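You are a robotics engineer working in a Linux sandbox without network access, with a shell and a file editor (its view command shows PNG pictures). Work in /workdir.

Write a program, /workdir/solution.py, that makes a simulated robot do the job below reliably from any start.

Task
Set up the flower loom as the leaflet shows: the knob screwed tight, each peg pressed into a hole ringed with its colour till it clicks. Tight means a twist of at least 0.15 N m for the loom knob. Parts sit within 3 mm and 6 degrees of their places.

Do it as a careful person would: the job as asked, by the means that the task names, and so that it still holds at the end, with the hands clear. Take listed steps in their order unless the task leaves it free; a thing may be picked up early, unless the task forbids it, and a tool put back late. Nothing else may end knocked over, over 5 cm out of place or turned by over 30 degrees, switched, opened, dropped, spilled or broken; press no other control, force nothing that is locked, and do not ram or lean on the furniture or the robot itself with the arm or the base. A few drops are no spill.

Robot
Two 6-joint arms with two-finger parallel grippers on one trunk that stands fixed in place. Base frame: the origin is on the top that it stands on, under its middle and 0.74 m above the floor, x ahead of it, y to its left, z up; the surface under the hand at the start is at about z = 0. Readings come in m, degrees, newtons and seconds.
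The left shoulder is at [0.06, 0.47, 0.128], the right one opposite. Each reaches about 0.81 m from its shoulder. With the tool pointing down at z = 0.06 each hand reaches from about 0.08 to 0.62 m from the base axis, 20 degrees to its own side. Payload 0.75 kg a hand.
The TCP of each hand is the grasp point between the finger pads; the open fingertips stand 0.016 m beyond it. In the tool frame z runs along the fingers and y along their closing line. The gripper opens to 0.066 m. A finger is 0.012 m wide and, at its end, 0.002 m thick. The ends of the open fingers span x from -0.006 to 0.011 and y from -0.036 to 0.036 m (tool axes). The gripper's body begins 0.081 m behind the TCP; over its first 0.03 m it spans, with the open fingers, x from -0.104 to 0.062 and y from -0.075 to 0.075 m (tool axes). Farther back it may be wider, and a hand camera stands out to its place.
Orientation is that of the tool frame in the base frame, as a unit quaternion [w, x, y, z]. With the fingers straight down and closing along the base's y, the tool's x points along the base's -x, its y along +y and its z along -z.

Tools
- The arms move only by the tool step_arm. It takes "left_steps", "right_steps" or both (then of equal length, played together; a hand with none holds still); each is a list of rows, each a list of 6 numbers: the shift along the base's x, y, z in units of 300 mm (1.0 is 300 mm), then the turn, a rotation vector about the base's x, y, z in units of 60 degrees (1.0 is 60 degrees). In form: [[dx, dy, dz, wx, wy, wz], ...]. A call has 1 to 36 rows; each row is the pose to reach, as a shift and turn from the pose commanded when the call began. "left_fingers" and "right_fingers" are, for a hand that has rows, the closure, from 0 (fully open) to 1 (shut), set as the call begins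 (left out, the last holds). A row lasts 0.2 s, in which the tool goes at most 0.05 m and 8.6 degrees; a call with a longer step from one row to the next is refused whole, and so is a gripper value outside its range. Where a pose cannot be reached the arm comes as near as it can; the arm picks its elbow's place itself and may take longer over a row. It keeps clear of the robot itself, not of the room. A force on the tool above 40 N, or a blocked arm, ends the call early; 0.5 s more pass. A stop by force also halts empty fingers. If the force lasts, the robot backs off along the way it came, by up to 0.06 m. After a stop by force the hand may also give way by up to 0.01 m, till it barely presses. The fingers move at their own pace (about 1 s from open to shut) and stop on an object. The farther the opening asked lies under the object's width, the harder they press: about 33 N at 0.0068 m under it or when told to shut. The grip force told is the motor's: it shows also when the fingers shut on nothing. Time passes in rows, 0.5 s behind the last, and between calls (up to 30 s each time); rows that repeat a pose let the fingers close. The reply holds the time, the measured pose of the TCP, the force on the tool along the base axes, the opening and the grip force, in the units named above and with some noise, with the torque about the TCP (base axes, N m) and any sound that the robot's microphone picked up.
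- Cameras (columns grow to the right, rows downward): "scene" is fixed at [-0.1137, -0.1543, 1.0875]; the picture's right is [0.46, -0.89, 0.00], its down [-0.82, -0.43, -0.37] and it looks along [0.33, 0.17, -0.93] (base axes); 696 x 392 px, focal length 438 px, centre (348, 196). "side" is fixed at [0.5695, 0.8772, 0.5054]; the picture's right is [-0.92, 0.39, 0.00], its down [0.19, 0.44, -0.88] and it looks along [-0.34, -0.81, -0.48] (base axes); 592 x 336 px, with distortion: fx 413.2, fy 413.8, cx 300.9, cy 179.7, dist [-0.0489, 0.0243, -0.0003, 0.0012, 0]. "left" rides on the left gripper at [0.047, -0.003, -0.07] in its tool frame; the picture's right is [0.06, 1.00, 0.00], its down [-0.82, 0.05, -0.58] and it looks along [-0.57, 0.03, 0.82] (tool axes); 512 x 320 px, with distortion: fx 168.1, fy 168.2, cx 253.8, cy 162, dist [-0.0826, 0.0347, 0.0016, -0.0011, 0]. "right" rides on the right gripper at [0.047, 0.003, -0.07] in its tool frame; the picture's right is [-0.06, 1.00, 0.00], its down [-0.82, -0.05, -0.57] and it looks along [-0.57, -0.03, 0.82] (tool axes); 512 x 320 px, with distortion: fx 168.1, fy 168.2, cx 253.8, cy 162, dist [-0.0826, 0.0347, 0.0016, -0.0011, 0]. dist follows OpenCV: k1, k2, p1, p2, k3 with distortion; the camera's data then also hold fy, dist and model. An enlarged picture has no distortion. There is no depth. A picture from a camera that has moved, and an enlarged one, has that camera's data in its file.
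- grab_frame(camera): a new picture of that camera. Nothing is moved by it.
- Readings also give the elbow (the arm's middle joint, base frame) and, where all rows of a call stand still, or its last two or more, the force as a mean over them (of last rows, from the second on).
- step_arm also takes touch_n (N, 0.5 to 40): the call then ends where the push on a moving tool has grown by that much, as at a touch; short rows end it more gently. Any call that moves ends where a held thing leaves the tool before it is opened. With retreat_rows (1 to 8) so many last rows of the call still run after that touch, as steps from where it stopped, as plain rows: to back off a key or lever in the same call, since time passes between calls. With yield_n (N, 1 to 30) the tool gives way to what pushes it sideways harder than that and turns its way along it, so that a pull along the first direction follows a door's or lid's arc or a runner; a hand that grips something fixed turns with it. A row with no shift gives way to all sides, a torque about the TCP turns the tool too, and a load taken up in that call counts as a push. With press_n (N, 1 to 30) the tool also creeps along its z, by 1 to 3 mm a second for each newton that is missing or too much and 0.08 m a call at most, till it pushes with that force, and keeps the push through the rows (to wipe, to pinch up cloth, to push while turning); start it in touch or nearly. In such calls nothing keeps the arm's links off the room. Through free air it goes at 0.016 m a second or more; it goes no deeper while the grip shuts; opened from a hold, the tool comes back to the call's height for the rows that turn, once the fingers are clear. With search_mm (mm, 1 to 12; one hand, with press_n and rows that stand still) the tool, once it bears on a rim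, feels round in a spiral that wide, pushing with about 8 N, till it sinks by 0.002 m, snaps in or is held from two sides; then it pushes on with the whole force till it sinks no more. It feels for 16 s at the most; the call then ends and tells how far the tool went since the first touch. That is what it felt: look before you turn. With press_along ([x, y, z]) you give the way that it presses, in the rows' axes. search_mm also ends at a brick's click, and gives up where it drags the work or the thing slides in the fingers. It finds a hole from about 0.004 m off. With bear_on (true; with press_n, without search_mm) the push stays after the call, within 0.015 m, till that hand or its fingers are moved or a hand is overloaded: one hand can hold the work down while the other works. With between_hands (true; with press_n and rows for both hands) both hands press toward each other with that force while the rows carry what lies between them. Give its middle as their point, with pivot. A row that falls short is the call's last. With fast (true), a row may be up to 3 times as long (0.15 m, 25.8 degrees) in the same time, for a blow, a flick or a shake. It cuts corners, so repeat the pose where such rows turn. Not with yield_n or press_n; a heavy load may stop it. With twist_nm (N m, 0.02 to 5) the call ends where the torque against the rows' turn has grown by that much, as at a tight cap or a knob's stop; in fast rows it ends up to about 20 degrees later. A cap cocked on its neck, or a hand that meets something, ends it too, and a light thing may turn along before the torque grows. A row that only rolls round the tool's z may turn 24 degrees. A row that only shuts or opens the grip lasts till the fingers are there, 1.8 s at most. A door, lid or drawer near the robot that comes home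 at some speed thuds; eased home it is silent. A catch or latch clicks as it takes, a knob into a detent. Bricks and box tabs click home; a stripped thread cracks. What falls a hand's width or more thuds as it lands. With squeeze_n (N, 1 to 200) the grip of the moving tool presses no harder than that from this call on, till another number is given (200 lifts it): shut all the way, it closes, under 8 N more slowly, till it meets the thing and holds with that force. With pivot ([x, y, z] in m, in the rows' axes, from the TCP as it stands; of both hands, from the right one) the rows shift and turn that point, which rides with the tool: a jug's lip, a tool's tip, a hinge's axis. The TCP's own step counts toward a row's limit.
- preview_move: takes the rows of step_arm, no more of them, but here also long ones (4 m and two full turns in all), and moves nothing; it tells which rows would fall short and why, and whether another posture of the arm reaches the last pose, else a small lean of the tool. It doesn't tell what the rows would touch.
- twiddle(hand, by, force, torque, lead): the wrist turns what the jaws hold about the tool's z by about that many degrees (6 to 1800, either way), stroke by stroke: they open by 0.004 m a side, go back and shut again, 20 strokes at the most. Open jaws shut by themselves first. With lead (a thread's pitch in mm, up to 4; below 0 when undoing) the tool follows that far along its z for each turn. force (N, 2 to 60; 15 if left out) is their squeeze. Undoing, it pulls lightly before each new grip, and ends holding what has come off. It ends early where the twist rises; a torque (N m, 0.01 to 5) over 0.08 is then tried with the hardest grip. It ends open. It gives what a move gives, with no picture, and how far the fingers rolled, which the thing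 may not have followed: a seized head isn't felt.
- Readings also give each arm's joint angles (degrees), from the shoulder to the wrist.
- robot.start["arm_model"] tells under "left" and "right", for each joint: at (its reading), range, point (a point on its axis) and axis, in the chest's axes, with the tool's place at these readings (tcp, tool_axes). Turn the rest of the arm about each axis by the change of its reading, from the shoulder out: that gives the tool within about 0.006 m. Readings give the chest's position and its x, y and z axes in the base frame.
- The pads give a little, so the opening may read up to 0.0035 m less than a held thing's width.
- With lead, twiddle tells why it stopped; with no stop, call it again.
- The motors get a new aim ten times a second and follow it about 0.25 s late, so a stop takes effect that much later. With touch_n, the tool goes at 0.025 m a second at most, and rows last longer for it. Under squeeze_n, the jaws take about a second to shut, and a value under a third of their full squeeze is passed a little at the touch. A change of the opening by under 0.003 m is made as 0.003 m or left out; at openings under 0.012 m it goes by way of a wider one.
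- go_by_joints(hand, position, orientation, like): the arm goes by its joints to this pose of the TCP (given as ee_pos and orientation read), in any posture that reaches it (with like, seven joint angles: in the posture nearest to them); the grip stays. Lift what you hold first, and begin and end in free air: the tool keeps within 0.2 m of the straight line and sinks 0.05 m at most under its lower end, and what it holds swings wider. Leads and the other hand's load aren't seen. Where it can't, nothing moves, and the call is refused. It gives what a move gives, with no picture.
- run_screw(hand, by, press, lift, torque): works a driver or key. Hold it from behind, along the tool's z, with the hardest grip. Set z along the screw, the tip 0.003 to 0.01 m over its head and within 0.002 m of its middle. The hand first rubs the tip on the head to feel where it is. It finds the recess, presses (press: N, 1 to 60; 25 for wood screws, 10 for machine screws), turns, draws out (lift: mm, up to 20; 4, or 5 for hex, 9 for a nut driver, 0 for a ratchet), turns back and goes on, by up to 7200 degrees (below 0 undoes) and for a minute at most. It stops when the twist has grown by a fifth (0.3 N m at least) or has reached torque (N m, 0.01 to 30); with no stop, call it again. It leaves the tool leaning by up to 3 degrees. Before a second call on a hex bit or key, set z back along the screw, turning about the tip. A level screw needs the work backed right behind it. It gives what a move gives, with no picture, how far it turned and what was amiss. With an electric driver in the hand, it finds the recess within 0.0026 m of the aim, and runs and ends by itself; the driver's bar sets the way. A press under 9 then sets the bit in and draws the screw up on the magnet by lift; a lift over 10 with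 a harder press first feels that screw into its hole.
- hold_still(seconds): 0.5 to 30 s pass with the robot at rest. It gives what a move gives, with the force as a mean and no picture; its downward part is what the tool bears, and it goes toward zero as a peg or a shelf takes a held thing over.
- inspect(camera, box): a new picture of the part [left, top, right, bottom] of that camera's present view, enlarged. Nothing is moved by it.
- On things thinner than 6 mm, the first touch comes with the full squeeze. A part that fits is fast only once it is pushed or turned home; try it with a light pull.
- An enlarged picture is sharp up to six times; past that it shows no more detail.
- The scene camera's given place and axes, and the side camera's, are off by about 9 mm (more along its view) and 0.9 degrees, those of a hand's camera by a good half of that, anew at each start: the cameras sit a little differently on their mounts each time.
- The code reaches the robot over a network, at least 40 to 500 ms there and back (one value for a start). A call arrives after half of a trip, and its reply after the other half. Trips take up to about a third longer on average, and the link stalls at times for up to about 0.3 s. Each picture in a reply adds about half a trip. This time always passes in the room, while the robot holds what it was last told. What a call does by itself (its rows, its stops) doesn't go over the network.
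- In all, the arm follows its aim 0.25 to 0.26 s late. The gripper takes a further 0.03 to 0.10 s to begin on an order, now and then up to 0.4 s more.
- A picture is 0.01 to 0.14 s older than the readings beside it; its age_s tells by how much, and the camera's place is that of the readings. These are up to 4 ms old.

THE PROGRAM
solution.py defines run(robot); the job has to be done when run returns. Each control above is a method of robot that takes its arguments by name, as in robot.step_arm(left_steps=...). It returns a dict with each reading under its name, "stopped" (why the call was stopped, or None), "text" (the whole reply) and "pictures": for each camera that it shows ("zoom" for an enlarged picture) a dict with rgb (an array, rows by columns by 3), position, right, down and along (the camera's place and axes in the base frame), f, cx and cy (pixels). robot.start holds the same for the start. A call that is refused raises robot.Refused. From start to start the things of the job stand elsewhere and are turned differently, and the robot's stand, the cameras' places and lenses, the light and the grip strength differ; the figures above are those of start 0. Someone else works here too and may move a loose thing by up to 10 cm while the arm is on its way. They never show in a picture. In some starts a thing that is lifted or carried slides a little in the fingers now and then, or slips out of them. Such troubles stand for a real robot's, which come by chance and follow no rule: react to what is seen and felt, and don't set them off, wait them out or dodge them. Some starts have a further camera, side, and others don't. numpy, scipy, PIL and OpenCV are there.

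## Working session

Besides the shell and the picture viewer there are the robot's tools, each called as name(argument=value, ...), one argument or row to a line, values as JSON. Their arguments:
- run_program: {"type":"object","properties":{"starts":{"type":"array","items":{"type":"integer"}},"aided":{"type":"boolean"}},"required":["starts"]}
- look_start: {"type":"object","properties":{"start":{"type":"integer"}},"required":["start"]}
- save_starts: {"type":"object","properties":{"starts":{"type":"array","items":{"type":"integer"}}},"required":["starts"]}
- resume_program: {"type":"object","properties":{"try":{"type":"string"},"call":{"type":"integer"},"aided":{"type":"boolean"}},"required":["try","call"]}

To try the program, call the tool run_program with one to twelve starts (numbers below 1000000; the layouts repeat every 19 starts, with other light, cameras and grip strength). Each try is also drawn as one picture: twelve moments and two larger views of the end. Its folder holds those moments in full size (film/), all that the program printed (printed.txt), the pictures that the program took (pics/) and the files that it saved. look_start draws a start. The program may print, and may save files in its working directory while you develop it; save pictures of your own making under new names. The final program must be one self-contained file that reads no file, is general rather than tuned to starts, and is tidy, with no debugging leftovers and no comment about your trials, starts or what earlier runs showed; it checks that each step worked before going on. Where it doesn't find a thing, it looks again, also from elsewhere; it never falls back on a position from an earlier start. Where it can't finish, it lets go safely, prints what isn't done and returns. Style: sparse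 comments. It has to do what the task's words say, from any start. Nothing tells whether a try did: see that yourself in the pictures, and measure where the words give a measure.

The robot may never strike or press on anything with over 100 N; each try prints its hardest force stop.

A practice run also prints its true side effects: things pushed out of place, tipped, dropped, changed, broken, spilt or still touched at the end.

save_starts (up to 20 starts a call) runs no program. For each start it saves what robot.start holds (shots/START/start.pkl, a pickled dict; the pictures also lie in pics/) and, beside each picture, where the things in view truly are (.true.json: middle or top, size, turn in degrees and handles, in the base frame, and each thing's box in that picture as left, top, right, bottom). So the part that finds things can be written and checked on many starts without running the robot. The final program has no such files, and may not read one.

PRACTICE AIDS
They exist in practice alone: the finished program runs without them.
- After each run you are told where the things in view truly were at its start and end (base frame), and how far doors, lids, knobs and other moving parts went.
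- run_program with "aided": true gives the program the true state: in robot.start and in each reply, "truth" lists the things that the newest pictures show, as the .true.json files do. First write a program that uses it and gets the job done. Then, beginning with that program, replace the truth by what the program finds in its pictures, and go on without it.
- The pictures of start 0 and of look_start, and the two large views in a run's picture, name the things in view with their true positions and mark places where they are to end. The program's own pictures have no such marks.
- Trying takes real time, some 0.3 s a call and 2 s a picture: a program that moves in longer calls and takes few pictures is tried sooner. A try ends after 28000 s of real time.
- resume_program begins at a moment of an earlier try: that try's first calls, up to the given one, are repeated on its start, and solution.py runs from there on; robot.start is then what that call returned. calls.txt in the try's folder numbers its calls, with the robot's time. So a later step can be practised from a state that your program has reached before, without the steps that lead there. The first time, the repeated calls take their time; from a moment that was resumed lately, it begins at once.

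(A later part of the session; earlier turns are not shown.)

```bash
cd /workdir && cat src/d_arm.py src/e_room.py
```

```text
# ---------------------------------------------------------------- arms

JOINTS = [0, 1, 3, 4, 5, 6]
OPEN = 66 * MM
TIP = np.array([3, 0, 15]) * MM
PADS = TIP - UP * 7.5 * MM
AHEAD = 10 * DEG


def hand_balls():
    """The shut hand as balls in the tool frame: place, radius and the side of the finger that each rides on."""
    balls = []
    for side, z in itertools.product((1, -1), np.r_[15:-9:-2, -13:-62:-7]):
        r = 0 if z > -10 else 5
        low, high = np.interp(-z, [-15, 0, 20, 60], [-2.5, -7.5, -15, -28]), np.interp(-z, [-15, 0, 20, 60], [8.5, 11.5, 16.5, 28])
        inner, outer = .14 * (15 - z), 1.7 + .47 * (15 - z)
        for x in np.linspace(low + r, high - r, int((high - low) / (3 + r)) + 1):
            balls += [(x, side * y, z, r, side) for y in (inner + r, outer - r)]
    balls += [(x, y, -88, 20, 0) for x in (-12, 12) for y in range(-60, 61, 20)]
    balls += [(x, 0, z, 20, 0) for x in (28, 44) for z in (-88, -100)]
    balls += [(x, y, z, 20, 0) for x in (-40, -60, -80, -100) for y in (-6, 6) for z in (-106, -128)]
    balls += [(0, 0, z, 35, 0) for z in range(-125, -230, -25)]
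    return np.array(balls) * [MM, MM, MM, MM, 1]


HAND = hand_balls()
HAND_BODY = np.r_[np.flatnonzero(HAND[:, 2] < -20 * MM), len(HAND) + np.arange(11)]


def hand_at(T, opening):
    places = HAND[:, :3] + np.outer(HAND[:, 4], [0, opening / 2, 0])
    return np.c_[apply(T, places), HAND[:, 3]]


class Arm:
    """Poses and `q` are calibrated ones; `aim` is the command, in the motors' own angles."""

    STIFFNESS = np.array([43, 265, 227, 10.4, 37, 10.4])

    def __init__(self, robot, name):
        self.robot, self.name = robot, name
        start, model = robot.start, robot.start['arm_model'][name]
        chest = np.array(start['chest position'])
        self.zero = np.radians(model['at'])[JOINTS]
        self.limits = np.radians(model['range'])[JOINTS]
        self.points = np.array(model['point'])[JOINTS] + chest
        self.axes = np.array([unit(model['axis'][j]) for j in JOINTS])
        x, _, z = model['tool_axes']
        self.home = pose(axes(x, z), model['tcp'] + chest)
        self.shoulder = self.points[1]
        self.side = np.sign(self.shoulder[1])
        self.lens = start['pictures'][name]
        self.given_mount = inv(self.home) @ camera_pose(self.lens)
        self.mount = self.given_mount.copy()
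        self.offset = np.zeros(6)
        self.aim = self.zero.copy()
        self.slack = np.zeros(6)
        self.bias = np.zeros(6)
        self.held, self.grip = None, np.eye(4)
        self.tint = (0, 0)
        self.heard, self.gripping = '', False
        self.adrift, self.parked = True, False
        self.read(start)

    def chain(self, q):
        T, points, spin = np.eye(4), [], []
        for p, a, angle in zip(self.points, self.axes, q - self.zero):
            points.append(T[:3, :3] @ p + T[:3, 3])
            spin.append(T[:3, :3] @ a)
            R = rot(a * angle)
            T = T @ pose(R, p - R @ p)
        return T @ self.home, np.array(points), np.array(spin)

    def fk(self, q):
        return self.chain(q)[0]

    def jacobian(self, q):
        T, points, spin = self.chain(q)
        return T, np.vstack([np.cross(spin, T[:3, 3] - points).T, spin.T])

    def ik(self, T, margin=6 * DEG):
        """The posture with the elbow up and the wrist bent down, or None."""
        upper, fore = self.points[2] - self.shoulder, self.points[4] - self.points[2]
        a, b = dist(upper, 0), dist(fore, 0)
        wrist = T[:3, 3] - dist(self.home[:3, 3], self.points[4]) * T[:3, 2] - self.shoulder
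        span = dist(wrist, 0)
        if not .1 < span < (a + b) * (1 - margin / 15):
            return None
        rise = np.arcsin(wrist[2] / span)
        high = rise + np.arccos((a * a + span * span - b * b) / (2 * a * span))
        low = rise - np.arccos((b * b + span * span - a * a) / (2 * b * span))
        bearing = np.arctan2(wrist[1], wrist[0])
        lift = np.arctan2(upper[2], upper[:2] @ unit(fore[:2])) - high
        forearm = rot(UP * bearing) @ rot([0, -low, 0])
        z, x = T[:3, 2] @ forearm, T[:3, 0] @ forearm
        roll, bend = np.arctan2(-z[1], -z[2]), np.arccos(np.clip(z[0], -1, 1))
        x = x @ rot([-roll, 0, 0]) @ rot([0, bend, 0])
        q = np.array([bearing * self.axes[0, 2], self.zero[1] + lift, self.zero[2] + np.arcsin(fore[2] / b) - low - lift,
                      roll * self.axes[3] @ -unit(fore), bend, np.arctan2(x[1], -x[2]) * self.axes[5] @ self.home[:3, 2]])
        inside = (q > self.limits[:, 0] + margin) & (q < self.limits[:, 1] - margin)
        return q if inside.all() and bend > 3 * margin and abs(roll) < 130 * DEG else None

    def polished(self, q, T):
        F, J = self.jacobian(q)
        return q + np.linalg.solve(J, difference(T, F))

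    def balls(self, q, opening=None):
        T, joints, _ = self.chain(q)
        links = np.vstack([np.linspace(joints[1], joints[2], 7), np.linspace(joints[2], joints[4], 7)])[3:]
        load = self.held.balls(T @ self.grip) if self.held else np.zeros((0, 4))
        return np.vstack([hand_at(T, self.width if opening is None else opening), np.c_[links, np.where(dist(links, joints[2]) < .02, 55, 35) * MM], load])

    def refined(self, q, T):
        """Joint readings sharpened by a pose reading."""
        F, J = self.jacobian(q)
        weight = 1 / np.r_[[.12 * MM] * 3, [.06 * DEG] * 3]
        A = np.vstack([J * weight[:, None], np.eye(6) / (.06 * DEG)])
        return q + np.linalg.lstsq(A, np.r_[difference(T, F) * weight, np.zeros(6)], rcond=None)[0]

    def read(self, reply):
        get = lambda key: reply[f'{self.name}_{key}']
        T = pose(quaternion_matrix(get('orientation')), get('ee_pos'))
        self.motors = self.refined(np.radians(get('joint angles'))[JOINTS], T)
        self.width, self.force = get('gripper_width'), np.array(get('ft_force'))
        self.twist = -T[:3, 2] @ get('ft_torque')
        self.reply = self.listen(reply)

    def listen(self, reply):
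        self.heard += ' '.join(line for line in reply.get('text', '').splitlines() if line.startswith('heard'))
        return reply

    @property
    def q(self):
        return self.motors + self.offset

    @property
    def T(self):
        return self.fk(self.q)

    def stretch(self, q):
        return dist(self.chain(q)[1][4, :2], self.shoulder[:2])

    def sag(self, q):
        """Where the joints rest, beside their command, but for friction."""
        return np.array([0, 2.2 * self.stretch(q), .5, 0, 0, 0]) * DEG + self.bias

    def friction(self, q):
        return np.array([.11, .25 + self.stretch(q), .35, .15, .15, .15]) * DEG

    @property
    def goal(self):
        """The posture in which the present command should leave a free arm."""
        return self.aim + self.sag(self.aim) - self.slack + self.offset

    def anchor(self):
        """Rows are relative to the last command; this makes that command a known one."""
        self.bias = np.zeros(6)
        self.aim = self.motors - self.sag(self.motors)
        T = self.fk(self.aim)
        self.read(self.robot.go_by_joints(hand=self.name, position=T[:3, 3].tolist(), orientation=quaternion(T).tolist()))
        self.slack = np.clip(self.aim + self.sag(self.aim) - self.motors, -self.friction(self.aim), self.friction(self.aim))
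        self.adrift = False

    def lose_track(self):
        """After a stop the command is the pose at which the arm was then."""
        self.bias, self.slack, self.adrift = np.zeros(6), np.zeros(6), True
        self.aim = self.motors - self.sag(self.motors) * (.5 if self.reply['stopped'] else 1)

    def play(self, aims, opening=None, **options):
        if opening is not None:
            options[f'{self.name}_fingers'], self.gripping = float(np.clip(1 - opening / OPEN, 0, 1)), opening == 0
        for k in range(0, len(aims), 36):
            part, before = aims[k:k + 36], self.fk(self.aim)
            rows = [(difference(self.fk(q), before) / np.repeat([.3, 60 * DEG], 3)).tolist() for q in part]
            self.read(self.robot.step_arm(**{f'{self.name}_steps': rows}, **options))
            if self.reply['stopped'] or 'out of reach' in self.reply['text']:
                self.lose_track()
                raise Stopped(f'the {self.name} arm was stopped: {self.reply["stopped"] or "out of reach"}')
            band = self.friction(part[-1])
            for aim in part:
                self.aim, self.slack = aim, np.clip(self.slack + aim - self.aim, -band, band)
        return self.reply

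    def follow(self, postures, speed=.2, rest=2, **options):
        """Runs through postures with a soft start and end, leading each joint by its friction."""
        path = np.array([self.goal, *postures])
        fine = np.concatenate([np.linspace(a, b, 6, endpoint=False) for a, b in zip(path, path[1:])] + [path[-1:]])
        poses = [self.fk(q) for q in fine]
        steps = np.array([difference(b, a) for a, b in zip(poses, poses[1:])])
        turn_rate = min(34, 10 + 150 * speed) * DEG
        seconds = np.maximum(dist(steps[:, :3], 0) / min(speed, .17), dist(steps[:, 3:], 0) / turn_rate)
        clock = np.r_[0, np.cumsum(np.maximum(seconds, np.abs(np.diff(fine, axis=0)).max(1) / (50 * DEG)) + 1e-9)]
        n = int(np.ceil(clock[-1] / .2))
        pace = np.ones(1) if n < 2 else np.r_[.5, np.ones(n - 1), .5]
        ticks = np.r_[0, np.cumsum(pace)] / pace.sum() * clock[-1]
        marks = np.array([np.interp(ticks, clock, column) for column in fine.T]).T - self.offset
        aims, slack = [self.aim], self.slack
        for before, q in zip(marks, marks[1:]):
            band = self.friction(q)
            slack = np.clip(slack + (q - before) * band / (.12 * DEG), -band, band)
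            aim = q - self.sag(q) + slack
            step = difference(self.fk(aim), self.fk(aims[-1]))
            aims += [(aims[-1] + aim) / 2] * int(dist(step[:3], 0) > .047 or dist(step[3:], 0) > 8 * DEG) + [aim]
        return self.play(aims[1:] + aims[-1:] * rest, **options)

    def straight(self, T, q=None):
        start = self.fk(self.goal if q is None else q)
        d = difference(T, start)
        n = int(max(dist(d[:3], 0) / .012, dist(d[3:], 0) / (8 * DEG))) + 1
        poses = [nudged(start, d * k / n) for k in range(1, n + 1)]
        postures = [self.ik(P, margin=DEG) for P in poses]
        if any(q is None for q in postures):
            return None
        return [self.polished(q, P) for q, P in zip(postures, poses)]

    def line(self, T, speed=.1, **options):
        postures = self.straight(T)
        if postures is None:
            raise Failed(f'the {self.name} hand cannot reach {np.round(T[:3, 3], 3)}')
        return self.follow(postures, speed, **options)

    def stiffness(self):
        """Along the tool's z, in N/m."""
        T, J = self.jacobian(self.q)
        return T[:3, 2] @ np.linalg.solve(J[:3] / self.STIFFNESS @ J[:3].T, T[:3, 2])

    def creep(self, T):
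        """A line along the tool's z that may meet something: the stiffer the arm is here, the slower."""
        with suppress(Stopped):
            self.line(T, np.clip(50 / self.stiffness(), .005, .025), touch_n=22)

    def miss(self, T, point=TIP):
        return apply(inv(T) @ self.T, point) - point

    def glide(self, T, speed=.04, **options):
        """A slow line through free air; what the joints fall short by is made up for in the next moves."""
        self.line(T, speed, **options)
        self.bias = self.bias + .6 * (self.q - self.goal)

    def line_up(self, T, way, across, point=TIP):
        """Comes along `way` to T, and comes again while a point of the tool ends out of line."""
        for attempt in range(4):
            if attempt:
                self.line(shifted(T, -way * 10 * MM), .06, rest=1)
            self.glide(T)
            if dist(np.cross(apply(self.T, point) - apply(T, point), way), 0) < across * (1 + attempt / 5):
                return

    def lean(self, q, force, rest=2, rocking=0.):
        """Commands the posture q with so much more as makes the soft joints push with that force."""
        F, J = self.jacobian(q)
        q = q + J.T @ np.r_[force, np.cross(F[:3, :3] @ TIP, force)] / self.STIFFNESS
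        sways = [q + np.eye(6)[4] * rocking * way for way in (1, -1) if rocking]
        return self.follow(sways + [q], .015 if rocking else .03, rest)

    def press(self, T, force):
        """Pushes down to T, rocking a little so that nothing jams; True if something clicked."""
        with suppress(Stopped):
            self.lean(self.polished(self.ik(T, DEG), T), -force * UP, 3, .7 * DEG)
        note('  press', force, (self.T - T)[:3, 3] * 1e3, self.force, self.width * 1e3, self.heard)
        return 'snap' in self.heard

    def relax(self, force):
        """Takes back the lead on friction, towards which the joints would creep, and leaves a slight push instead."""
        self.play([self.aim - self.slack + self.jacobian(self.q)[1][:3].T @ force / self.STIFFNESS])

    def roll(self, angle, step=8 * DEG, rest=2):
        """Turns the tool by its last joint, while the softest joints keep the middle of the pads in place."""
        n, turn = int(abs(angle) / step) + 1, np.eye(6)[5] * angle * np.sign(self.axes[5] @ self.home[:3, 2])
        T, J = self.jacobian(self.aim)
        give = (J[:3] / self.STIFFNESS).T
        aims = [self.aim + turn * k / n for k in [*range(1, n + 1)] + [n] * rest]
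        self.play([q + give @ np.linalg.solve(J[:3] @ give, apply(T - self.fk(q), PADS)) for q in aims])

    def fingers(self, opening, **options):
        rows = 2 + int(5 * abs(opening - self.width) / OPEN)
        return self.play([self.aim] * rows, opening, **options)

    def viewpoint(self, target, R, distance):
        """The pose with orientation R from which the target shows clear of the fingers."""
        return pose(R, target - R @ (np.array([-np.sin(AHEAD), 0, np.cos(AHEAD)]) * distance + self.mount[:3, 3]))

    def look(self, point=None, radius=None, box=None):
        """An enlarged picture of a ball of that radius, of a box, or the whole view."""
        size = np.array(self.lens['rgb'].shape[1::-1], float)
        middle, half = size / 2, size / 2
        if point is not None:
            c = apply(inv(self.T @ self.mount), point)
            depth = max(c[2], .02)
            n = c[:2] / depth
            k1, k2 = self.lens.get('dist', [0, 0])[:2]
            middle = n * (1 + k1 * (n @ n) + k2 * (n @ n) ** 2) * self.lens['f'] + [self.lens['cx'], self.lens['cy']]
            half = size / size[1] * np.clip(radius / depth * self.lens['f'] * (1 + n @ n / 2), size[1] / 12, size[1] / 2)
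            middle = np.clip(middle, half, size - half)
        box = np.r_[middle - half, middle + half] if box is None else np.tile(size, 2) * box
        picture = self.listen(self.robot.inspect(camera=self.name, box=np.round(box).astype(int).tolist()))['pictures']['zoom']
        self.motors = self.refined(self.motors, camera_pose(picture) @ inv(self.given_mount))
        view = View(picture, self.T @ self.mount, self, self.motors.copy())
        view.balance(self.tint)
        fingers = hand_at(self.T, self.width)[:, :3]
        for side in (1, -1):
            view.hidden |= view.hull(fingers[(HAND[:, 4] == side) & (HAND[:, 2] > -45 * MM)])
        grow = int(1.6 * MM * view.scale(self.T[:3, 3])) | 1
        view.hidden = cv2.dilate(view.hidden, np.ones((grow, grow)))
        return view

    def placed(self, view):
        view.T = self.fk(view.q + self.offset) @ self.mount
        return view


# ---------------------------------------------------------------- obstacles and paths

class Block:
    """A box, or with `bore` a tube along z, given by its middle and half sizes."""

    def __init__(self, T, half, bore=None):
        self.back, self.half, self.bore = inv(T), np.array(half), bore
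        self.middle, self.size = T[:3, 3], dist(half, 0)

    def gaps(self, points):
        d = np.abs(apply(self.back, points))
        if self.bore is None:
            d -= self.half
        else:
            out = np.hypot(d[:, 0], d[:, 1])
            d = np.c_[np.maximum(out - self.half[0], self.bore - out if self.bore else -1), d[:, 2] - self.half[1]]
        return dist(np.maximum(d, 0), 0) + np.minimum(d.max(1), 0)


def tube(T, radius, low, high, bore=0.):
    return Block(T @ flat(0, 0, (low + high) / 2, 0), (radius, (high - low) / 2), bore)


def box(T, low, high):
    return Block(T @ pose(p=np.add(low, high) / 2), np.subtract(high, low) / 2)


def base_blocks(T):
    dowels = [tube(T @ pose(p=p), 3 * MM, 0, 38 * MM) for p in polar(75 * MM, np.radians([22.5, 112.5, 202.5, 292.5]))]
    return [box(T, (-PLATE, -PLATE, 0), (PLATE, PLATE, PLATE_TOP)), tube(T, 11 * MM, 0, 40 * MM), tube(T, 4 * MM, 0, STUD_TOP)] + dowels


def tray_blocks(T):
    bars = [box(T, np.array([x - 11, -83, 0]) * MM, np.array([x + 11, 83, 18]) * MM) for x in (-22, 22)]
    return [box(T, np.array([-41, -105, -10]) * MM, np.array([249, 105, 6]) * MM)] + bars


def clearances(balls, blocks):
    middle = balls[:, :3].mean(0)
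    reach = (dist(balls[:, :3], middle) + balls[:, 3]).max() + .04
    return np.array([(b.gaps(balls[:, :3]) - balls[:, 3]).min() if dist(b.middle, middle) < reach + b.size else .04 for b in blocks])


def clearance(balls, blocks):
    return clearances(balls, blocks).min(initial=.04)


def thinned(balls):
    return balls[(balls[:, 3] > 5 * MM) | (np.arange(len(balls)) % 7 == 0)]


def between(a, b):
    return (cdist(a[:, :3], b[:, :3]) - a[:, 3:] - b[:, 3]).min()


def route(arm, q, blocks, other):
    """Postures that lead clear of everything from where the arm is to q, or None."""
    start, other = arm.goal, thinned(other.balls(other.q))

    def room(postures):
        balls = np.vstack([thinned(arm.balls(p)) for p in postures])
        return np.r_[clearances(balls, blocks), between(balls, other) - 5 * MM]

    ends = room([start, q])
    margins = np.minimum(.02, np.minimum(.8 * ends, ends) - MM)

    def free(a, b):
        n = int(np.abs(b - a)[:5].sum() / (3 * DEG) + abs(b - a)[5] / (8 * DEG)) + 2
        return all((room(part) >= margins).all() for part in np.array_split(np.linspace(a, b, n + 1)[1:], max(1, n // 6)))

    def raised(p, height):
        T = arm.fk(p)
        out = T[:3, 3] - arm.shoulder
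        inward = -unit(out * [1, 1, 0]) * np.clip(dist(out[:2], 0) - .42, 0, .1) * height / .1
        return arm.ik(shifted(T, UP * height + inward), margin=2 * DEG)

    def detours():
        for a, b in ((0, 0), (.05, 0), (0, .05), (.05, .05), (.11, .11)):
            yield [raised(start, a)] * (a > 0) + [raised(q, b)] * (b > 0)
        rng = np.random.default_rng(0)
        for k in range(250):
            middle = start + (q - start) * rng.uniform(.2, .8) + rng.normal(size=6) * [12, 12, 12, 10, 10, 25] * DEG * (1 + k / 100)
            middle = arm.ik(shifted(arm.fk(middle), UP * .05))
            yield [raised(start, .04)] * (k % 2) + [middle] + [raised(q, .04)] * (k // 2 % 2)

    for vias in detours():
        path = [start, *vias, q]
        if all(p is not None for p in vias) and all(map(free, path, path[1:])):
            return path[1:]
    return None
```

```bash
cd /workdir && cat src/f_calib.py src/g_find.py
```

```text
# ---------------------------------------------------------------- calibration

CORNER = np.array([8.5, 0, 15.5]) * MM


def fingertips(views):
    """The pixels of the two open fingers' inner tip corners, from pictures of one box with changing background."""
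    lightest = np.max([v.score('light') / np.percentile(v.score('light'), 75) for v in views], 0)
    mask = cv2.morphologyEx((lightest < .56).astype(np.uint8), cv2.MORPH_OPEN, np.ones((3, 3)))
    count, labels, stats, middles = cv2.connectedComponentsWithStats(mask)
    if count < 3:
        return None
    corners = []
    for side, label in zip((-1, 1), sorted(1 + np.argsort(stats[1:, 4])[-2:], key=lambda k: middles[k, 0])):
        rows, columns = np.nonzero(labels == label)
        k = (rows + side * columns * .8).argmin()
        corners.append((columns[k], rows[k]))
    return np.array(corners, float)


def calibrate(arms, wheels, sightings, tips):
    """Fits joint offsets, camera mounts and the wheels' poses to the rims and fingertips seen; returns the misses."""
    start = dict(wheels)
    give = np.r_[np.tile([.05] * 6 + [5 * MM] * 3 + [.008] * 3, len(arms)), np.tile([.03, .03, .03, .03, .1], len(wheels))]

    def misses(x):
        parts = iter(np.split(x, np.cumsum([6, 6] * len(arms) + [5] * len(wheels))))
        for arm in arms:
            arm.offset, mount = next(parts), next(parts)
            arm.mount = nudged(arm.given_mount, mount)
        for wheel in wheels:
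            wheels[wheel] = nudged(start[wheel], np.insert(next(parts), 2, 0))
        out = [wheel.misses(wheels[wheel], view.arm.placed(view), index, px) for wheel, view, index, px in sightings]
        for view, width, px in tips:
            view.T = view.arm.mount
            out.append(((view.project(CORNER + np.outer([-.5, .5], [0, width, 0])) - px) / view.scale(CORNER) / MM).ravel())
        return out

    x = np.zeros(len(give))
    for loss, scale in (('soft_l1', 1), ('cauchy', .5)):
        x = least_squares(lambda x: np.r_[np.concatenate(misses(x)), .2 * x / give], x, x_scale=give, loss=loss,
                          f_scale=scale, max_nfev=40).x
    return np.array([np.median(np.abs(m)) for m in misses(x)[:len(sightings)]])


# ---------------------------------------------------------------- finding things

CELL = 2 * MM
CHART = np.stack(np.meshgrid(np.arange(-.1, .7, CELL), np.arange(-.62, .62, CELL), [0.], indexing='ij'), -1)[:, :, 0]
RACK = np.array([(x, y, 18) for x in (-22, 22) for y in (-72, -24, 24, 72)]) * MM


def table_tint(views):
    """How the table's colour in these pictures differs from a grey green."""
    u, v = (np.concatenate([view.score(k)[view.hidden == 0][::17] for view in views]) for k in 'uv')
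    table = u < np.percentile(u, 60)
    return np.median(u[table]) + .06, np.median(v[table]) + .19


def charted(views, images, z):
    """The images laid on the level z (one, or one for each cell), a layer for each; masked where unseen."""
    layers = []
    for view, image in zip(views, images):
        px = view.project(CHART + np.multiply.outer(z, UP)).astype(np.float32)
        layers.append(cv2.remap(np.where(view.hidden, np.nan, image).astype(np.float32), px, None, cv2.INTER_LINEAR, borderValue=np.nan))
    return np.ma.masked_invalid(layers)


def rack_spots(view):
    """Pixels of the dark holes in wood."""
    light, size = view.score('light'), view.scale(view.on_plane(view.size / 2, 0)) * MM
    around = cv2.morphologyEx(light, cv2.MORPH_CLOSE, np.ones((int(11 * size) | 1,) * 2))
    spots = []
    for px in blobs((light < .6 * around) & (view.hidden == 0), 6):
        middle = px.mean(0)
        place = view.on_plane(middle, RACK[0, 2])
        spread = np.sqrt(np.linalg.eigvalsh(np.cov(view.on_plane(px, RACK[0, 2])[:, :2].T)).clip(0)) * 2 / MM
        rim = view.project(place + polar(6.5 * MM, np.arange(8) * np.pi / 4))
        if 1.6 < spread[0] and spread[1] < min(4.8, 1.6 * spread[0]) and np.median(view.sample(view.score('wood'), rim)) > 1:
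            spots.append(middle)
    return np.array(spots).reshape(-1, 2)


def find_tray(views, side):
    """A tray's pose by the holes of its rack; the origin lies under their middle."""
    spots = np.vstack([view.on_plane(rack_spots(view), RACK[0, 2]) for view in views]) @ [1, 1j, 0]
    spots, model = spots[spots.imag * side > .05], RACK @ [1, 1j, 0]
    best = (4.2, None)
    for spot, hole, yaw in itertools.product(spots, model, np.arange(-30, 31, 2) * DEG):
        gaps = np.abs(spots[:, None] - spot - (model - hole) * np.exp(1j * yaw))
        quality = np.clip(1 - (gaps.min(0) / (7 * MM)) ** 2, 0, 1).sum()
        if quality > best[0]:
            best = (quality, gaps)
    if best[1] is None:
        return None
    keep = best[1].min(1) < 5 * MM
    spots, model = spots[keep], model[best[1].argmin(1)[keep]]
    yaw = np.angle(np.vdot(model - model.mean(), spots - spots.mean()))
    middle = spots.mean() - np.exp(1j * yaw) * model.mean()
    return flat(middle.real, middle.imag, 0, yaw)


def fit_tray(T, views):
    """Corrects a tray's pose by those of its rack's holes that show."""
    sightings = []
    for view in views:
        for px in rack_spots(view):
            away = dist(view.project(apply(T, RACK)), px) / view.scale(T[:3, 3])
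            sightings += [(view, RACK[away.argmin()], px)] * int(away.min() < 7 * MM)
    posed = lambda x: nudged(T, np.r_[x[:3], 0, 0, x[3]])
    misses = lambda x: np.concatenate([(view.project(apply(posed(x), hole)) - px) / view.scale(T[:3, 3]) / (.4 * MM)
                                       for view, hole, px in sightings] + [x / [3 * MM, 3 * MM, 2 * MM, .02]])
    return posed(least_squares(misses, np.zeros(4), x_scale=[MM, MM, MM, .01], loss='soft_l1').x)


def find_leaflet(views):
    """The foot of the leaflet, as its x and its least and greatest y."""
    white = [(view.score('v') > -.16) & (np.abs(view.score('u') - .05) < .12)
             & (view.score('pale') > 1.25 * np.percentile(view.score('pale'), 35)) for view in views]
    chart = (charted(views, white, 0).mean(0).filled(0) > .6) & (CHART[..., 0] > .38) & (np.abs(CHART[..., 1]) < .45)
    chart = cv2.morphologyEx(chart.astype(np.uint8), cv2.MORPH_CLOSE, np.ones((5, 5)))
    chart = cv2.morphologyEx(chart, cv2.MORPH_OPEN, np.ones((3, 25)))
    rows = np.nonzero(chart.sum(1) * CELL > .12)[0]
    if not len(rows):
        return None
    ys = CHART[0, chart[rows[0]:rows[0] + 8].any(0), 1]
    return CHART[rows[0], 0, 0], ys.min(), ys.max()


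def plate_gaps(T, eye, rays):
    eye, rays, corner = apply(inv(T), eye), rays @ T[:3, :3], 6 * MM
    levels = np.linspace(2 * MM, PLATE_TOP, 6)[:, None, None]
    d = np.abs(eye[:2] + rays[:, :2] * (levels - eye[2]) / rays[:, 2:]) - PLATE + corner
    return (dist(np.maximum(d, 0), 0) + np.minimum(d.max(-1), 0)).min(0) - corner


def fit_base(T, views, rise=.1 * MM):
    """Fits the base's plate to the edges of the wood near it; returns its pose and the share of edge points that agree."""
    corners = np.array(list(itertools.product((-PLATE, PLATE), (-PLATE, PLATE), (0, PLATE_TOP))))
    give = np.array([.03, .03, rise, .3])
    for reach, scale in ((12 * MM, 2 * MM), (4 * MM, .6 * MM)):
        outlines = []
        for view in views:
            hull, band = view.hull(apply(T, corners)), reach * view.scale(T[:3, 3])
            outlines.append(view.outline(view.mask('wood'), grown(hull, band) & grown(1 - hull, band), 200))
        posed = lambda x: nudged(T, np.r_[x[:3], 0, 0, x[3]])
        gaps = lambda x: np.concatenate([plate_gaps(posed(x), *outline) for outline in outlines]) / scale
        x, _ = solve(lambda x: np.r_[gaps(x) / np.hypot(1, gaps(x)), x / give], np.zeros(4), np.array([MM, MM, MM, .01]))
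        agree, T = (np.abs(gaps(x)) < 2.5).sum() / (len(gaps(x)) + 20), posed(x)
    return T, agree


def find_base(views, trays):
    wood = charted(views, [view.mask('wood') for view in views], PLATE_TOP).mean(0).filled(0).astype(np.float32)
    for T in trays:
        wood[tray_blocks(T)[0].gaps(CHART.reshape(-1, 3)).reshape(wood.shape) < 10 * MM] = 0
    cells = np.moveaxis(np.indices((151, 151)), 0, -1) * CELL - .15
    best = (-np.inf, None)
    for yaw in np.arange(-45, 45, 3) * DEG:
        d = np.abs(cells @ rot(UP * yaw)[:2, :2]).max(-1) - PLATE
        fit = cv2.filter2D(wood, -1, ((d < 0) - 1. * ((d > 0) & (d < 15 * MM))).astype(np.float32), borderType=cv2.BORDER_CONSTANT)
        if fit.max() > best[0]:
            best = (fit.max(), flat(*CHART.reshape(-1, 3)[fit.argmax()], yaw))
    T, agree = fit_base(best[1], views)
    return T if best[0] * CELL ** 2 > 2 * PLATE ** 2 and agree > .4 else None


def leaflet_cover(view, leaflet):
    x, low, high = leaflet
    return view.hull([(x + up * .7, y, up) for up in (0, .15, .3) for y in (low, high)
                      if apply(inv(view.T), (x + up * .7, y, up))[2] > 0] or [(0, 0, -1)])


def peg_guesses(view, px, z):
    """Poses, lying and standing, for a patch that may be one peg or two."""
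    guesses = []
    points = view.on_plane(px, z)
    along = np.linalg.eigh(np.cov(points.T))[1][:, 2]
    parts = [points]
    if len(px) / view.scale(points.mean(0)) ** 2 > 520 * MM ** 2:
        for way in (along, np.cross(UP, along)):
            ahead = (points - points.mean(0)) @ way > 0
            parts += [points[ahead], points[~ahead]]
    for part in parts:
        along = np.linalg.eigh(np.cov(part.T))[1][:, 2]
        guesses += [PEG.at(part.mean(0), along * way) for way in (1, -1)]
    return guesses + [PEG.at(view.on_plane(px.mean(0), z + 26 * MM) - UP * 4 * MM, -UP)]


def find_pegs(shots, give, known=(), levels=(10 * MM,), most=6):
    """The poses of the pegs on masks of one colour, given as (view, mask); known poses are tried first."""
    left, found = [(view, mask & ~view.hidden) for view, mask in shots], []

    def explain(batches, near, least):
        fits = []
        for guesses in batches:
            fits += [(PEG.overlap(T, near, 4 * MM), overlap, T) for T, overlap in (PEG.trace(T, near, give) for T in guesses)]
            likeness, overlap, T = max(fits, key=lambda fit: fit[0])
            if likeness > .8:
                break
        if overlap < .62 or likeness < least:
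            return False
        found.extend([T] * all(dist(PEG.middle(T), PEG.middle(P)) > 8 * MM for P in found))
        for view, mask in left:
            mask &= ~grown(PEG.cover(view, T), (1.2 if any(view is v for v, _ in near) else 4) * MM * view.scale(PEG.middle(T)))
        return True

    doubted = [T for T in known if not explain([[T, PEG.at(PEG.middle(T), -T[:3, 2])]], left, .8)]
    for _ in range(3 * most):
        patches = []
        for view, mask in left:
            rough = grown(view.hidden, 3)
            for px in blobs(mask, 25):
                place = view.on_plane(px.mean(0), levels[0])
                area = len(px) / (view.scale(place) * MM) ** 2
                cut = px.min() < 2 or (px > view.size - 3).any() or view.sample(rough, px).any()
                if area > (200 if cut else 90) and view.steepness(place) > .6:
                    patches.append((min(area, 900 - area) - 300 * cut + 300 * view.steepness(place), view, mask, px))
        if not patches or len(found) >= most:
            break
        _, view, mask, px = max(patches, key=lambda patch: patch[0])
        middle = view.on_plane(px.mean(0), levels[0])
        others = [shot for shot in left if shot[0].arm is view.arm and shot[0].clear(middle)
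                  and shot[0].steepness(middle) > .6 and dist(shot[0].T[:3, 3], view.T[:3, 3]) > .02]
        near = [(view, mask)] + sorted(others, key=lambda shot: -shot[0].steepness(middle))[:2]
        batches = [[T for T in doubted if dist(PEG.middle(T), middle) < .03] + peg_guesses(view, px, levels[0])]
        if not explain(batches + [peg_guesses(view, px, z) for z in levels[1:]], near, .4):
            mask[px[:, 1], px[:, 0]] = 0
    return found


def knob_mask(view, middle):
    """The pale patch near that place."""
    pale, px, size = view.score('pale'), view.project(middle), view.scale(middle)
    away = dist(np.moveaxis(np.indices(pale.shape)[::-1], 0, -1), px) / size
    top, ground = np.percentile(pale[away < 12 * MM], 80), np.percentile(pale[(away > 20 * MM) & (away < 30 * MM)], 75)
    return ((pale > ground + .3 * (top - ground)) & (view.score('v') > -.35)).astype(np.uint8)


def fit_knob(T, views, give, blurs=(MM, .35 * MM)):
    """Moves the knob till its two rims lie on the sharpest edges; returns its pose and their sharpness."""
    around, end = np.tile(polar(1, np.arange(40) * np.pi / 20), (2, 1)), np.repeat([0, 1], 40)
    points = around * (12.35 + .5 * end[:, None]) * MM + np.outer(end, UP) * KNOB.length
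    middle, scales = KNOB.middle(T), np.repeat([MM, .08], [3, 2])

    def posed(x):
        R = T[:3, :3] @ rot([x[3], x[4], 0])
        return pose(R, middle + T[:3, :3] @ x[:3] - R[:, 2] * KNOB.length / 2)

    def sharpness(P):
        total = 0
        for view, (rightward, downward) in zip(views, slopes):
            eye = apply(inv(P), view.T[:3, 3])
            weights = ((around @ eye > 13 * MM) | np.where(end, eye[2] > KNOB.length, eye[2] < 0)) * np.where(end == (eye[2] > 0), 1, .5)
            px = view.project(apply(P, points))
            along = view.project(apply(P, points + np.cross(UP, around) * MM)) - px
            along /= dist(along, 0)[:, None] + 1e-9
            at = lambda image: cv2.remap(image, np.float32(px[None]), None, cv2.INTER_CUBIC)[0]
            total += weights @ np.log1p(dist(at(rightward) * along[:, 1:] - at(downward) * along[:, :1], 0) / .06) / weights.sum()
        return total / len(views)

    x = np.zeros(5)
    for blur in blurs:
        slopes = [view.slopes(blur * view.scale(middle)) for view in views]
        x = minimize(lambda x: .02 * dist(x * scales / give, 0) ** 2 - sharpness(posed(x * scales)), x, method='Nelder-Mead',
                     options=dict(initial_simplex=x + np.eye(6, 5) * 1.5 * blur / MM, xatol=.05, fatol=1e-3)).x
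    return posed(x * scales), sharpness(posed(x * scales))


def knob_upright(T, views):
    """The knob's pose, or that with its ends swapped, by which end shows the hole."""
    face = np.vstack([polar(r * MM, np.arange(12) * np.pi / 6) for r in (1.5, 3, 7, 9)])
    ends, holes = [T, KNOB.at(KNOB.middle(T), -T[:3, 2])], [[], []]
    for view, (k, P) in itertools.product(views, enumerate(ends)):
        if unit(P[:3, 3] - view.T[:3, 3]) @ P[:3, 2] > .25:
            inner, outer = np.log(view.sample(view.score('light'), view.project(apply(P, face))) + 5).reshape(2, -1)
            holes[k].append(np.abs(inner - np.median(outer)).mean())
    note('   holes', np.array(holes[0]) * 100, np.array(holes[1]) * 100)
    return ends[int(max(holes[0], default=.1) > max(holes[1], default=.1))]


def find_knob(views, skip, levels, doubts):
    """The pose of the one pale, round thing; `skip` gives the pixels to leave out, `levels` and `doubts` are charts."""
    cells = dist(np.moveaxis(np.indices((31, 31)), 0, -1), 15) * CELL
    kernel = lambda mask: (mask / mask.sum()).astype(np.float32)
    pales = [np.where(mask, np.nan, np.log(view.score('pale') + 5) - 2 * np.maximum(view.score('u') - .17, 0)) for view, mask in zip(views, skip)]
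    contrasts = []
    for layer in charted(views, pales, levels + 20 * MM):
        seen = lambda mask: cv2.filter2D(1 - layer.mask.astype(np.float32), -1, kernel(mask))
        mean = lambda mask: cv2.filter2D(layer.filled(0), -1, kernel(mask)) / (seen(mask) + 1e-6)
        band = (cells > 22 * MM) & (cells < 30 * MM)
        around = np.max([mean(np.rot90(band & (np.indices(band.shape).min(0) >= 15), k)) for k in range(4)], 0)
        contrasts.append(np.ma.masked_where(seen(cells < 9 * MM) < .99, mean(cells < 9 * MM) - around))
    contrasts = np.ma.array(contrasts)
    contrast = contrasts.sum(0).filled(0) / (contrasts.count(0) + .7) - doubts
    middle = CHART.reshape(-1, 3)[contrast.argmax()] + UP * (levels.flat[contrast.argmax()] + 15 * MM)
    near = sorted((view for view in views if view.clear(middle, 25)), key=lambda view: -view.steepness(middle))[:2]
    if contrast.max() < .2 or not near:
        return None
    return KNOB.trace(KNOB.at(middle, -UP), [(view, knob_mask(view, middle)) for view in near], (.01, .01, MM, .03, .03))[0]
```

```bash
cd /workdir && cat src/h_job.py src/k_run.py
```

```text
# ---------------------------------------------------------------- what is where

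# Places of the hand, with its turn and its lean, from which an arm sees its half of the table.
SURVEYS = [[(.06, .21, -40, 0), (.22, .3, 15, 12), (.29, .23, -10, 0), (.39, .33, 10, 0), (.5, .27, -10, 0)],
           [(.02, .19, -70, 0), (.14, .1, -50, 0), (.24, .26, 30, 15), (.33, .46, 40, 10), (.33, .2, -30, 0),
            (.45, .45, 20, 0), (.43, .12, -30, 0), (.52, .3, 0, -10)]]


class Bench:
    """Keeps track of the things on the table, and moves the hands clear of them."""

    def __init__(self, robot):
        self.robot = robot
        self.arms = [Arm(robot, name) for name in ('left', 'right')]
        self.scene_camera = np.array(robot.start['pictures']['scene']['position'])
        self.chance = np.random.default_rng(0)
        self.base = self.leaflet = self.knob = None
        self.trays, self.wheels, self.pegs, self.decoys = [], {}, [], []
        self.mounted, self.seated, self.known_meetings = [], {}, {}
        self.strokes, self.setbacks, self.unsure = 0, 0, True
        self.calibrated = self.tight = self.checked = False

    def other(self, arm):
        return self.arms[arm is self.arms[0]]

    def by_reach(self, point):
        return sorted(self.arms, key=lambda arm: dist(point[:2], arm.shoulder[:2]))

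    def things(self):
        things = [*self.wheels.values(), self.knob, *self.pegs, *self.seated.values()]
        return [thing for thing in things if thing and all(thing is not arm.held for arm in self.arms)]

    def grounds(self):
        """The table and what stands firm on it."""
        blocks = [box(np.eye(4), (-1, -1, -.1), (1, 1, 0))] + [block for T in self.trays for block in tray_blocks(T)]
        return blocks + (base_blocks(self.base) if self.base is not None else [])

    def stands(self):
        """The robot's own fixed parts, with the berth that it gives them."""
        eye = self.scene_camera
        feet = [tube(flat(*arm.shoulder[:2], 0, 0), r, 0, top) for arm in self.arms for r, top in ((.113, .093), (.056, .157))]
        return feet + [tube(np.eye(4), .05, 0, .3), tube(pose(axes([1, 0, 0], eye)), .05, 0, dist(eye, 0))]

    def room(self):
        I = np.eye(4)
        x, low, high = self.leaflet or (.48, -.3, .3)
        blocks = [box(I, (.7, -1, 0), (1, 1, 1)), box(I, (-1, -1, 0), (1, -.63, 1)), box(I, (.5, -1, .52), (1, 1, 1)),
                  box(pose(rot([0, -55 * DEG, 0]), (x - 4 * MM, 0, 0)), (0, low - 4 * MM, -.2), (.4, high + 4 * MM, 0))]
        return blocks + [box(I, (-.2, -.6, 0), (.7, .6, .08))] * (self.base is None)

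    def obstacles(self, but=None):
        return self.room() + self.stands() + self.grounds() + [block for thing in self.things() if thing is not but for block in thing.blocks()]

    def fits(self, arm, T, margin, blocks):
        """The posture for a pose, if it is within reach and clear."""
        q = arm.ik(T)
        return q if q is not None and clearance(thinned(arm.balls(q)), blocks) > margin else None

    def move(self, arm, T, alone=False, **options):
        q, other = arm.ik(T, margin=2 * DEG), self.other(arm)
        if q is None:
            raise Failed(f'the {arm.name} hand cannot reach {np.round(T[:3, 3], 3)}')
        if arm.adrift:
            arm.anchor()
        if not (alone or other.held or other.parked) and between(thinned(arm.balls(q)), thinned(other.balls(other.q))) < .08:
            self.park(other)
        path = route(arm, arm.polished(q, T), self.obstacles(), other)
        if path is None:
            raise Failed(f'no way for the {arm.name} hand to {np.round(T[:3, 3], 3)}')
        arm.bias, arm.parked = arm.bias * 0, False
        arm.follow(path, **options)

    def park(self, arm):
        if not arm.parked:
            self.move(arm, pose(rot(UP * -20 * DEG * arm.side) @ DOWN, (.28, .36 * arm.side, .19)), alone=True)
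            arm.parked = True

    def view_from(self, arm, point, radius, bearing, tilt, distance, yaws=(0, 45, -45, 90, -90, 135, -135)):
        """A picture of a place, from a camera about that far towards that bearing; None if there is no room."""
        ray, blocks = -polar(np.sin(tilt), bearing, np.cos(tilt)), self.obstacles()
        facing = np.arctan2(*(point - arm.shoulder)[1::-1])
        options = []
        for yaw in yaws:
            R = axes(-polar(1, facing + yaw * DEG), ray) @ rot([0, AHEAD, 0])
            T = arm.viewpoint(point, R, distance)
            q = self.fits(arm, T, .02, blocks)
            if q is not None:
                options.append((np.abs(q - arm.q).max() + abs(yaw) / 100, T))
        if not options:
            return None
        self.move(arm, min(options, key=lambda option: option[0])[1], opening=OPEN, rest=3)
        return arm.look(point, radius)

    def views_round(self, arm, point, radius, count, tilt, distance):
        facing, views = np.arctan2(*(point - arm.shoulder)[1::-1]), []
        for k in range(count):
            for swing, slant in itertools.product((0, .5, -.5, 1, -1), (tilt, tilt * 1.5, tilt * 2.2)):
                view = self.view_from(arm, point, radius, facing + np.pi + (k - (count - 1) / 2) * 2 + swing * (1 if k else -1), slant, distance)
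                if view:
                    views.append(view)
                    break
        if len(views) < 2:
            raise Failed(f'the {arm.name} hand has no room to look at {np.round(point, 2)}')
        return views

    def survey(self, arm, places, tips=None, spread=0.):
        views, blocks = [], self.obstacles()
        for x, y, yaw, lean in places:
            R = rot([0, lean * DEG, 0]) @ rot(UP * yaw * DEG * arm.side) @ DOWN
            poses = (pose(R, (x, y * arm.side, .235) + self.chance.uniform(-1, 1, 3) * [1, 1, .3] * (spread + k * 3 * MM)) for k in range(20))
            for T in itertools.islice((T for T in poses if self.fits(arm, T, .015, blocks) is not None), 1):
                self.move(arm, T, opening=OPEN, rest=3)
                views += [arm.look(box=(left, 0, left + .45, .45)) for left in (.11, .44)]
                if tips is not None:
                    tips.append(arm.look(apply(arm.T, CORNER), 34 * MM))
        self.move(arm, pose(rot([-25 * DEG * arm.side, 0, 0]) @ rot(UP * -80 * DEG * arm.side) @ DOWN, (.3, .13 * arm.side, .25)), rest=3)
        views.append(arm.look(box=(.2, 0, .8, .6)))
        self.park(arm)
        return views

    def sight(self, arm, wheel):
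        """The wheel's rims from where the hand is, as a list of none or one sighting."""
        thing = self.wheels[wheel]
        for radius in (wheel.radius + .025, wheel.radius + .11):
            view = arm.look(thing.middle, radius)
            found = wheel.match(view, thing.middle[2], yaw_of(thing.T))
            if found:
                if dist(found[0][:3, 3], thing.middle) > .04:
                    thing.T = found[0]
                return [(wheel, view, *found[1:])]
        return []

    def orbit(self, arm, wheel, count):
        """Sightings of a wheel from well spread postures."""
        sightings, blocks = [], self.obstacles()
        for k, yaw in enumerate(np.linspace(-105, 105, count) * DEG):
            middle = self.wheels[wheel].middle
            facing = np.arctan2(*(middle - arm.shoulder)[1::-1])
            for swing, distance in itertools.product(np.array([0, 1, -1, 2, -2, 3]) * .9, (.28, .24) if k % 2 else (.21, .25)):
                T = arm.viewpoint(middle, rot(polar(24 * DEG, k * 2.4 + swing)) @ rot(UP * (facing + yaw)) @ DOWN, distance)
                if self.fits(arm, T, .025, blocks) is not None:
                    self.move(arm, T, rest=4)
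                    sightings += self.sight(arm, wheel)
                    break
        self.park(arm)
        return sightings

    def find_wheels(self, views):
        for wheel in (RING, DISC):
            if self.wheels.get(wheel) not in self.mounted:
                found = [match for match in (wheel.match(view, 20 * MM) for view in views) if match]
                if not found:
                    raise Lost(f'the {wheel.name} was not found')
                self.wheels[wheel] = Thing(wheel, max(found, key=lambda match: len(match[1]))[0])

    def prepare(self):
        """Looks the table over, and learns how the arms and their cameras differ from their readings."""
        for arm in self.arms:
            self.park(arm)
        views, self.tips = [], []
        for arm in self.arms:
            close = []
            own = self.survey(arm, SURVEYS[0], close)
            arm.tint, px = table_tint(own), fingertips(close)
            for view in own:
                view.balance(arm.tint)
            views += own
            self.tips += [(close[0], arm.width, px)] * (px is not None)
        for attempt in range(3):
            try:
                self.find_wheels(views)
                self.sightings = [s for wheel, thing in self.wheels.items() for s in self.orbit(self.by_reach(thing.middle)[0], wheel, 10)]
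                self.poses = {wheel: thing.T for wheel, thing in self.wheels.items()}
                misses = calibrate(self.arms, self.poses, self.sightings, self.tips)
                self.sightings = [s for s, miss in zip(self.sightings, misses) if miss < .6]
                if all(sum(view.arm is arm for _, view, _, _ in self.sightings) >= 8 for arm in self.arms):
                    return self.join_arms(views)
            except Failed:
                pass
            views = [view for arm in self.arms for view in self.survey(arm, SURVEYS[1 - attempt % 2])]
        raise Failed('the ring and the disc were not seen well enough')

    def join_arms(self, views):
        """Sets the offsets of the two first joints so that both arms see the base in one place."""
        own = [[arm.placed(view) for view in views if view.arm is arm] for arm in self.arms]
        base = find_base(views, [T for T in map(find_tray, own, (1, -1)) if T is not None])
        if base is None:
            raise Failed('the base was not found')
        seen = [fit_base(base, part, MM)[0] for part in own]
        swing = [np.r_[np.cross(arm.axes[0], T[:3, 3] - arm.shoulder)[:2], PLATE * arm.axes[0, 2]] for arm, T in zip(self.arms, seen)]
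        gap = difference(*seen)[[0, 1, 5]] * [1, 1, PLATE]
        turns = np.linalg.lstsq(np.r_[np.c_[-swing[0], swing[1]], .03 * np.eye(2)], np.r_[gap, 0, 0], rcond=None)[0]
        note('join', difference(*seen) / np.repeat([MM, DEG], 3), turns / DEG, (gap - np.c_[-swing[0], swing[1]] @ turns) * 1e3)
        for arm, turn in zip(self.arms, turns):
            arm.offset[0] += turn
        return [view.arm.placed(view) for view in views]

    def shift_loom(self, change):
        self.base = change @ self.base
        for thing in self.mounted + list(self.seated.values()):
            thing.T = change @ thing.T

    def place_base(self, base):
        """Takes a new pose of the base, whose sides look alike, with all that sits on it."""
        if self.base is None:
            self.base = base
        yaw = yaw_of(self.base) + wrap(yaw_of(base) - yaw_of(self.base), np.pi / 2)
        self.shift_loom(flat(*base[:3, 3], yaw) @ inv(self.base))

    def peg_shots(self, views, colour, others=()):
        """The views and their masks of that colour, without the leaflet, the rims, the pegs in place and any others."""
        shots = []
        for view in views:
            mask, alike = view.mask(colour), leaflet_cover(view, self.leaflet)
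            for wheel, thing in self.wheels.items():
                for hole in apply(thing.T, wheel.holes[wheel.tints == colour]):
                    if view.shows(hole, -60):
                        alike |= view.hull(hole + polar(RIM + 3 * MM, np.arange(12) * np.pi / 6))
            for peg in [*self.seated.values(), *others]:
                if peg.colour == colour and view.shows(peg.middle, -100):
                    alike |= grown(PEG.cover(view, peg.T), (MM if peg in others else 4 * MM) * view.scale(peg.middle))
            shots.append((view.without(alike & grown(mask, 3)), mask & ~alike))
        return shots

    def seek_knob(self, views):
        loose = [thing for thing in self.wheels.values() if thing not in self.mounted]
        skip = [np.bitwise_or.reduce([leaflet_cover(view, self.leaflet)] + [grown(thing.part.cover(view, thing.T), 5) for thing in loose])
                for view in views]
        levels = (np.abs(apply(inv(self.base), CHART))[..., :2].max(-1) < PLATE) * 38 * MM
        doubts = sum(dist(CHART[..., :2], arm.shoulder[:2]) < .12 for arm in self.arms) + (dist(CHART, 0) < .07)
        T = find_knob(views, skip, levels, doubts + sum(.2 * (dist(CHART[..., :2], place[:2]) < .02) for place in self.decoys))
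        self.knob = None if T is None else Thing(KNOB, T)

    def take_stock(self, views):
        trays = [find_tray([view for view in views if view.arm is arm], arm.side) for arm in self.arms]
        self.trays = max([T for T in trays if T is not None], self.trays, key=len)
        self.leaflet = find_leaflet(views) or (.48, -.3, .3)
        base = find_base(views, self.trays)
        if base is not None and (self.base is None or dist(base[:3, 3], self.base[:3, 3]) < .15):
            self.place_base(base)
        if self.base is None:
            raise Lost('the base was not found')
        self.find_wheels(views)
        if self.knob not in self.mounted:
            self.seek_knob(views)
        self.pegs = [Thing(PEG, T, colour) for colour in COLOURS for T in find_pegs(self.peg_shots(views, colour), (.02, .02, MM, 1, .04))]


# ---------------------------------------------------------------- the job

class Job(Pegger):
    def missing(self):
        count = lambda colour: sum(peg.colour == colour for peg in [*self.pegs, *self.seated.values()])
        return self.knob is None or any(count(colour) < 4 for colour in COLOURS)

    def look_round(self):
        """Takes stock of the table; looks from more places while something is missing."""
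        before, spread = self.pegs, .025 * self.calibrated
        views = [] if self.calibrated else self.prepare()
        self.calibrated = True
        for places in SURVEYS:
            if not views or places is not SURVEYS[0]:
                views += [view for arm in self.arms for view in self.survey(arm, places, spread=spread)]
            try:
                self.take_stock(views)
                if self.mounted:
                    arm = self.by_reach(self.base[:3, 3])[0]
                    self.study_loom(arm)
                    if self.missing():
                        self.study_pegs(arm, self.base[:3, 3] + UP * WHEEL_TOP, .13)
            except Lost:
                if places is SURVEYS[-1]:
                    raise
                continue
            if not self.missing():
                break
        for peg in self.pegs:
            peg.inherit(before)
        note('stock', [sum(p.colour == c for p in self.pegs) for c in COLOURS], self.knob and self.knob.middle * 1e3)
        self.unsure = False

    def check_pegs(self):
        views = self.study_loom(self.by_reach(self.base[:3, 3])[0])
        for hole in list(self.seated):
            self.check_peg(hole, views)
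        self.checked = True

    def steps(self, presses=3):
        """What is still to do, in the leaflet's order; a peg that does not click is pressed so many times."""
        steps = [(f'put on the {wheel.name}', self.mount_wheel, wheel) for wheel in (RING, DISC) if self.wheels.get(wheel) not in self.mounted]
        steps += [('put on the knob', self.set_knob)] * (self.knob not in self.mounted)
        steps += [('screw the knob tight', self.tighten_knob)] * (not self.tight)
        for colour in COLOURS:
            own = [(hole, peg) for hole, peg in self.seated.items() if peg.colour == colour]
            steps += [(f'make {colour} peg {k + 1} click', self.press_home, hole)
                      for k, (hole, peg) in enumerate(own) if not peg.clicked and peg.presses < presses]
            steps += [(f'press in {colour} peg {k + 1}', self.fit_peg, colour) for k in range(len(own), 4)]
        return steps + [('check the pegs', self.check_pegs)] * (not self.checked)

    def put_back(self, arm):
        if arm.held.part is PEG:
            return self.lay_peg_down(arm)
        T = arm.held.T @ inv(arm.grip)
        self.move(arm, shifted(T, UP * .05), speed=.1)
        arm.glide(shifted(T, UP * .015))
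        arm.line(T, .03)
        self.release(arm, 44 * MM)

    def set_down_here(self, arm):
        """Lowers the hand till it meets something, and lets go."""
        T = arm.T
        while arm.T[2, 3] < T[2, 3] + 7 * MM and T[2, 3] > .02 and arm.straight(shifted(T, -UP * 8 * MM)):
            T = shifted(T, -UP * 8 * MM)
            arm.line(T, .04)
        self.release(arm, min(arm.width + 14 * MM, OPEN))

    def regrip(self, arm):
        arm.fingers(0)
        self.check_hold(arm)

    def withdraw(self, arm):
        if arm.gripping and not arm.held:
            arm.fingers(min(arm.width + 12 * MM, OPEN), squeeze_n=200)
        ways = [shifted(arm.T, UP * .04), backed(arm.T, .04)]
        for T in ways if arm.held else ways[::-1]:
            if not arm.parked and arm.straight(T):
                return arm.line(T, .06)

    def attempt(self, name, action, *what):
        try:
            action(*what)
            return True
        except Exception as trouble:
            print(f'Could not {name} this time: {trouble}.')
            explain(trouble)
            self.unsure |= isinstance(trouble, Lost)
            return False

    def clear_hands(self):
        """Puts down what the hands hold, and takes them out of the way."""
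        for action in (self.regrip, self.withdraw, self.put_back, self.set_down_here, self.park):
            for arm in sorted(self.arms, key=lambda arm: bool(arm.held)):
                if arm.held or action in (self.withdraw, self.park):
                    self.attempt(f'clear the {arm.name} hand', action, arm)

    def work(self):
        attempts = Counter()
        while self.steps():
            step = ('look round', self.look_round) if self.unsure else self.steps()[0]
            name = self.steps()[0][0]
            attempts[name] += 2 if self.unsure else 1
            if attempts[name] > 16:
                break
            note('STEP', step[0])
            self.setbacks = attempts[name] // 2
            if self.attempt(*step):
                checkpoint(self, step[0])
            else:
                self.unsure |= attempts[name] % 5 == 0
                self.clear_hands()
        self.clear_hands()


def run(robot):
    job = Job(robot)
    job.work()
    undone = [name for name, *_ in job.steps(presses=np.inf)]
    print('Not done: ' + '; '.join(undone) + '.' if undone else 'The loom is set up.')
```

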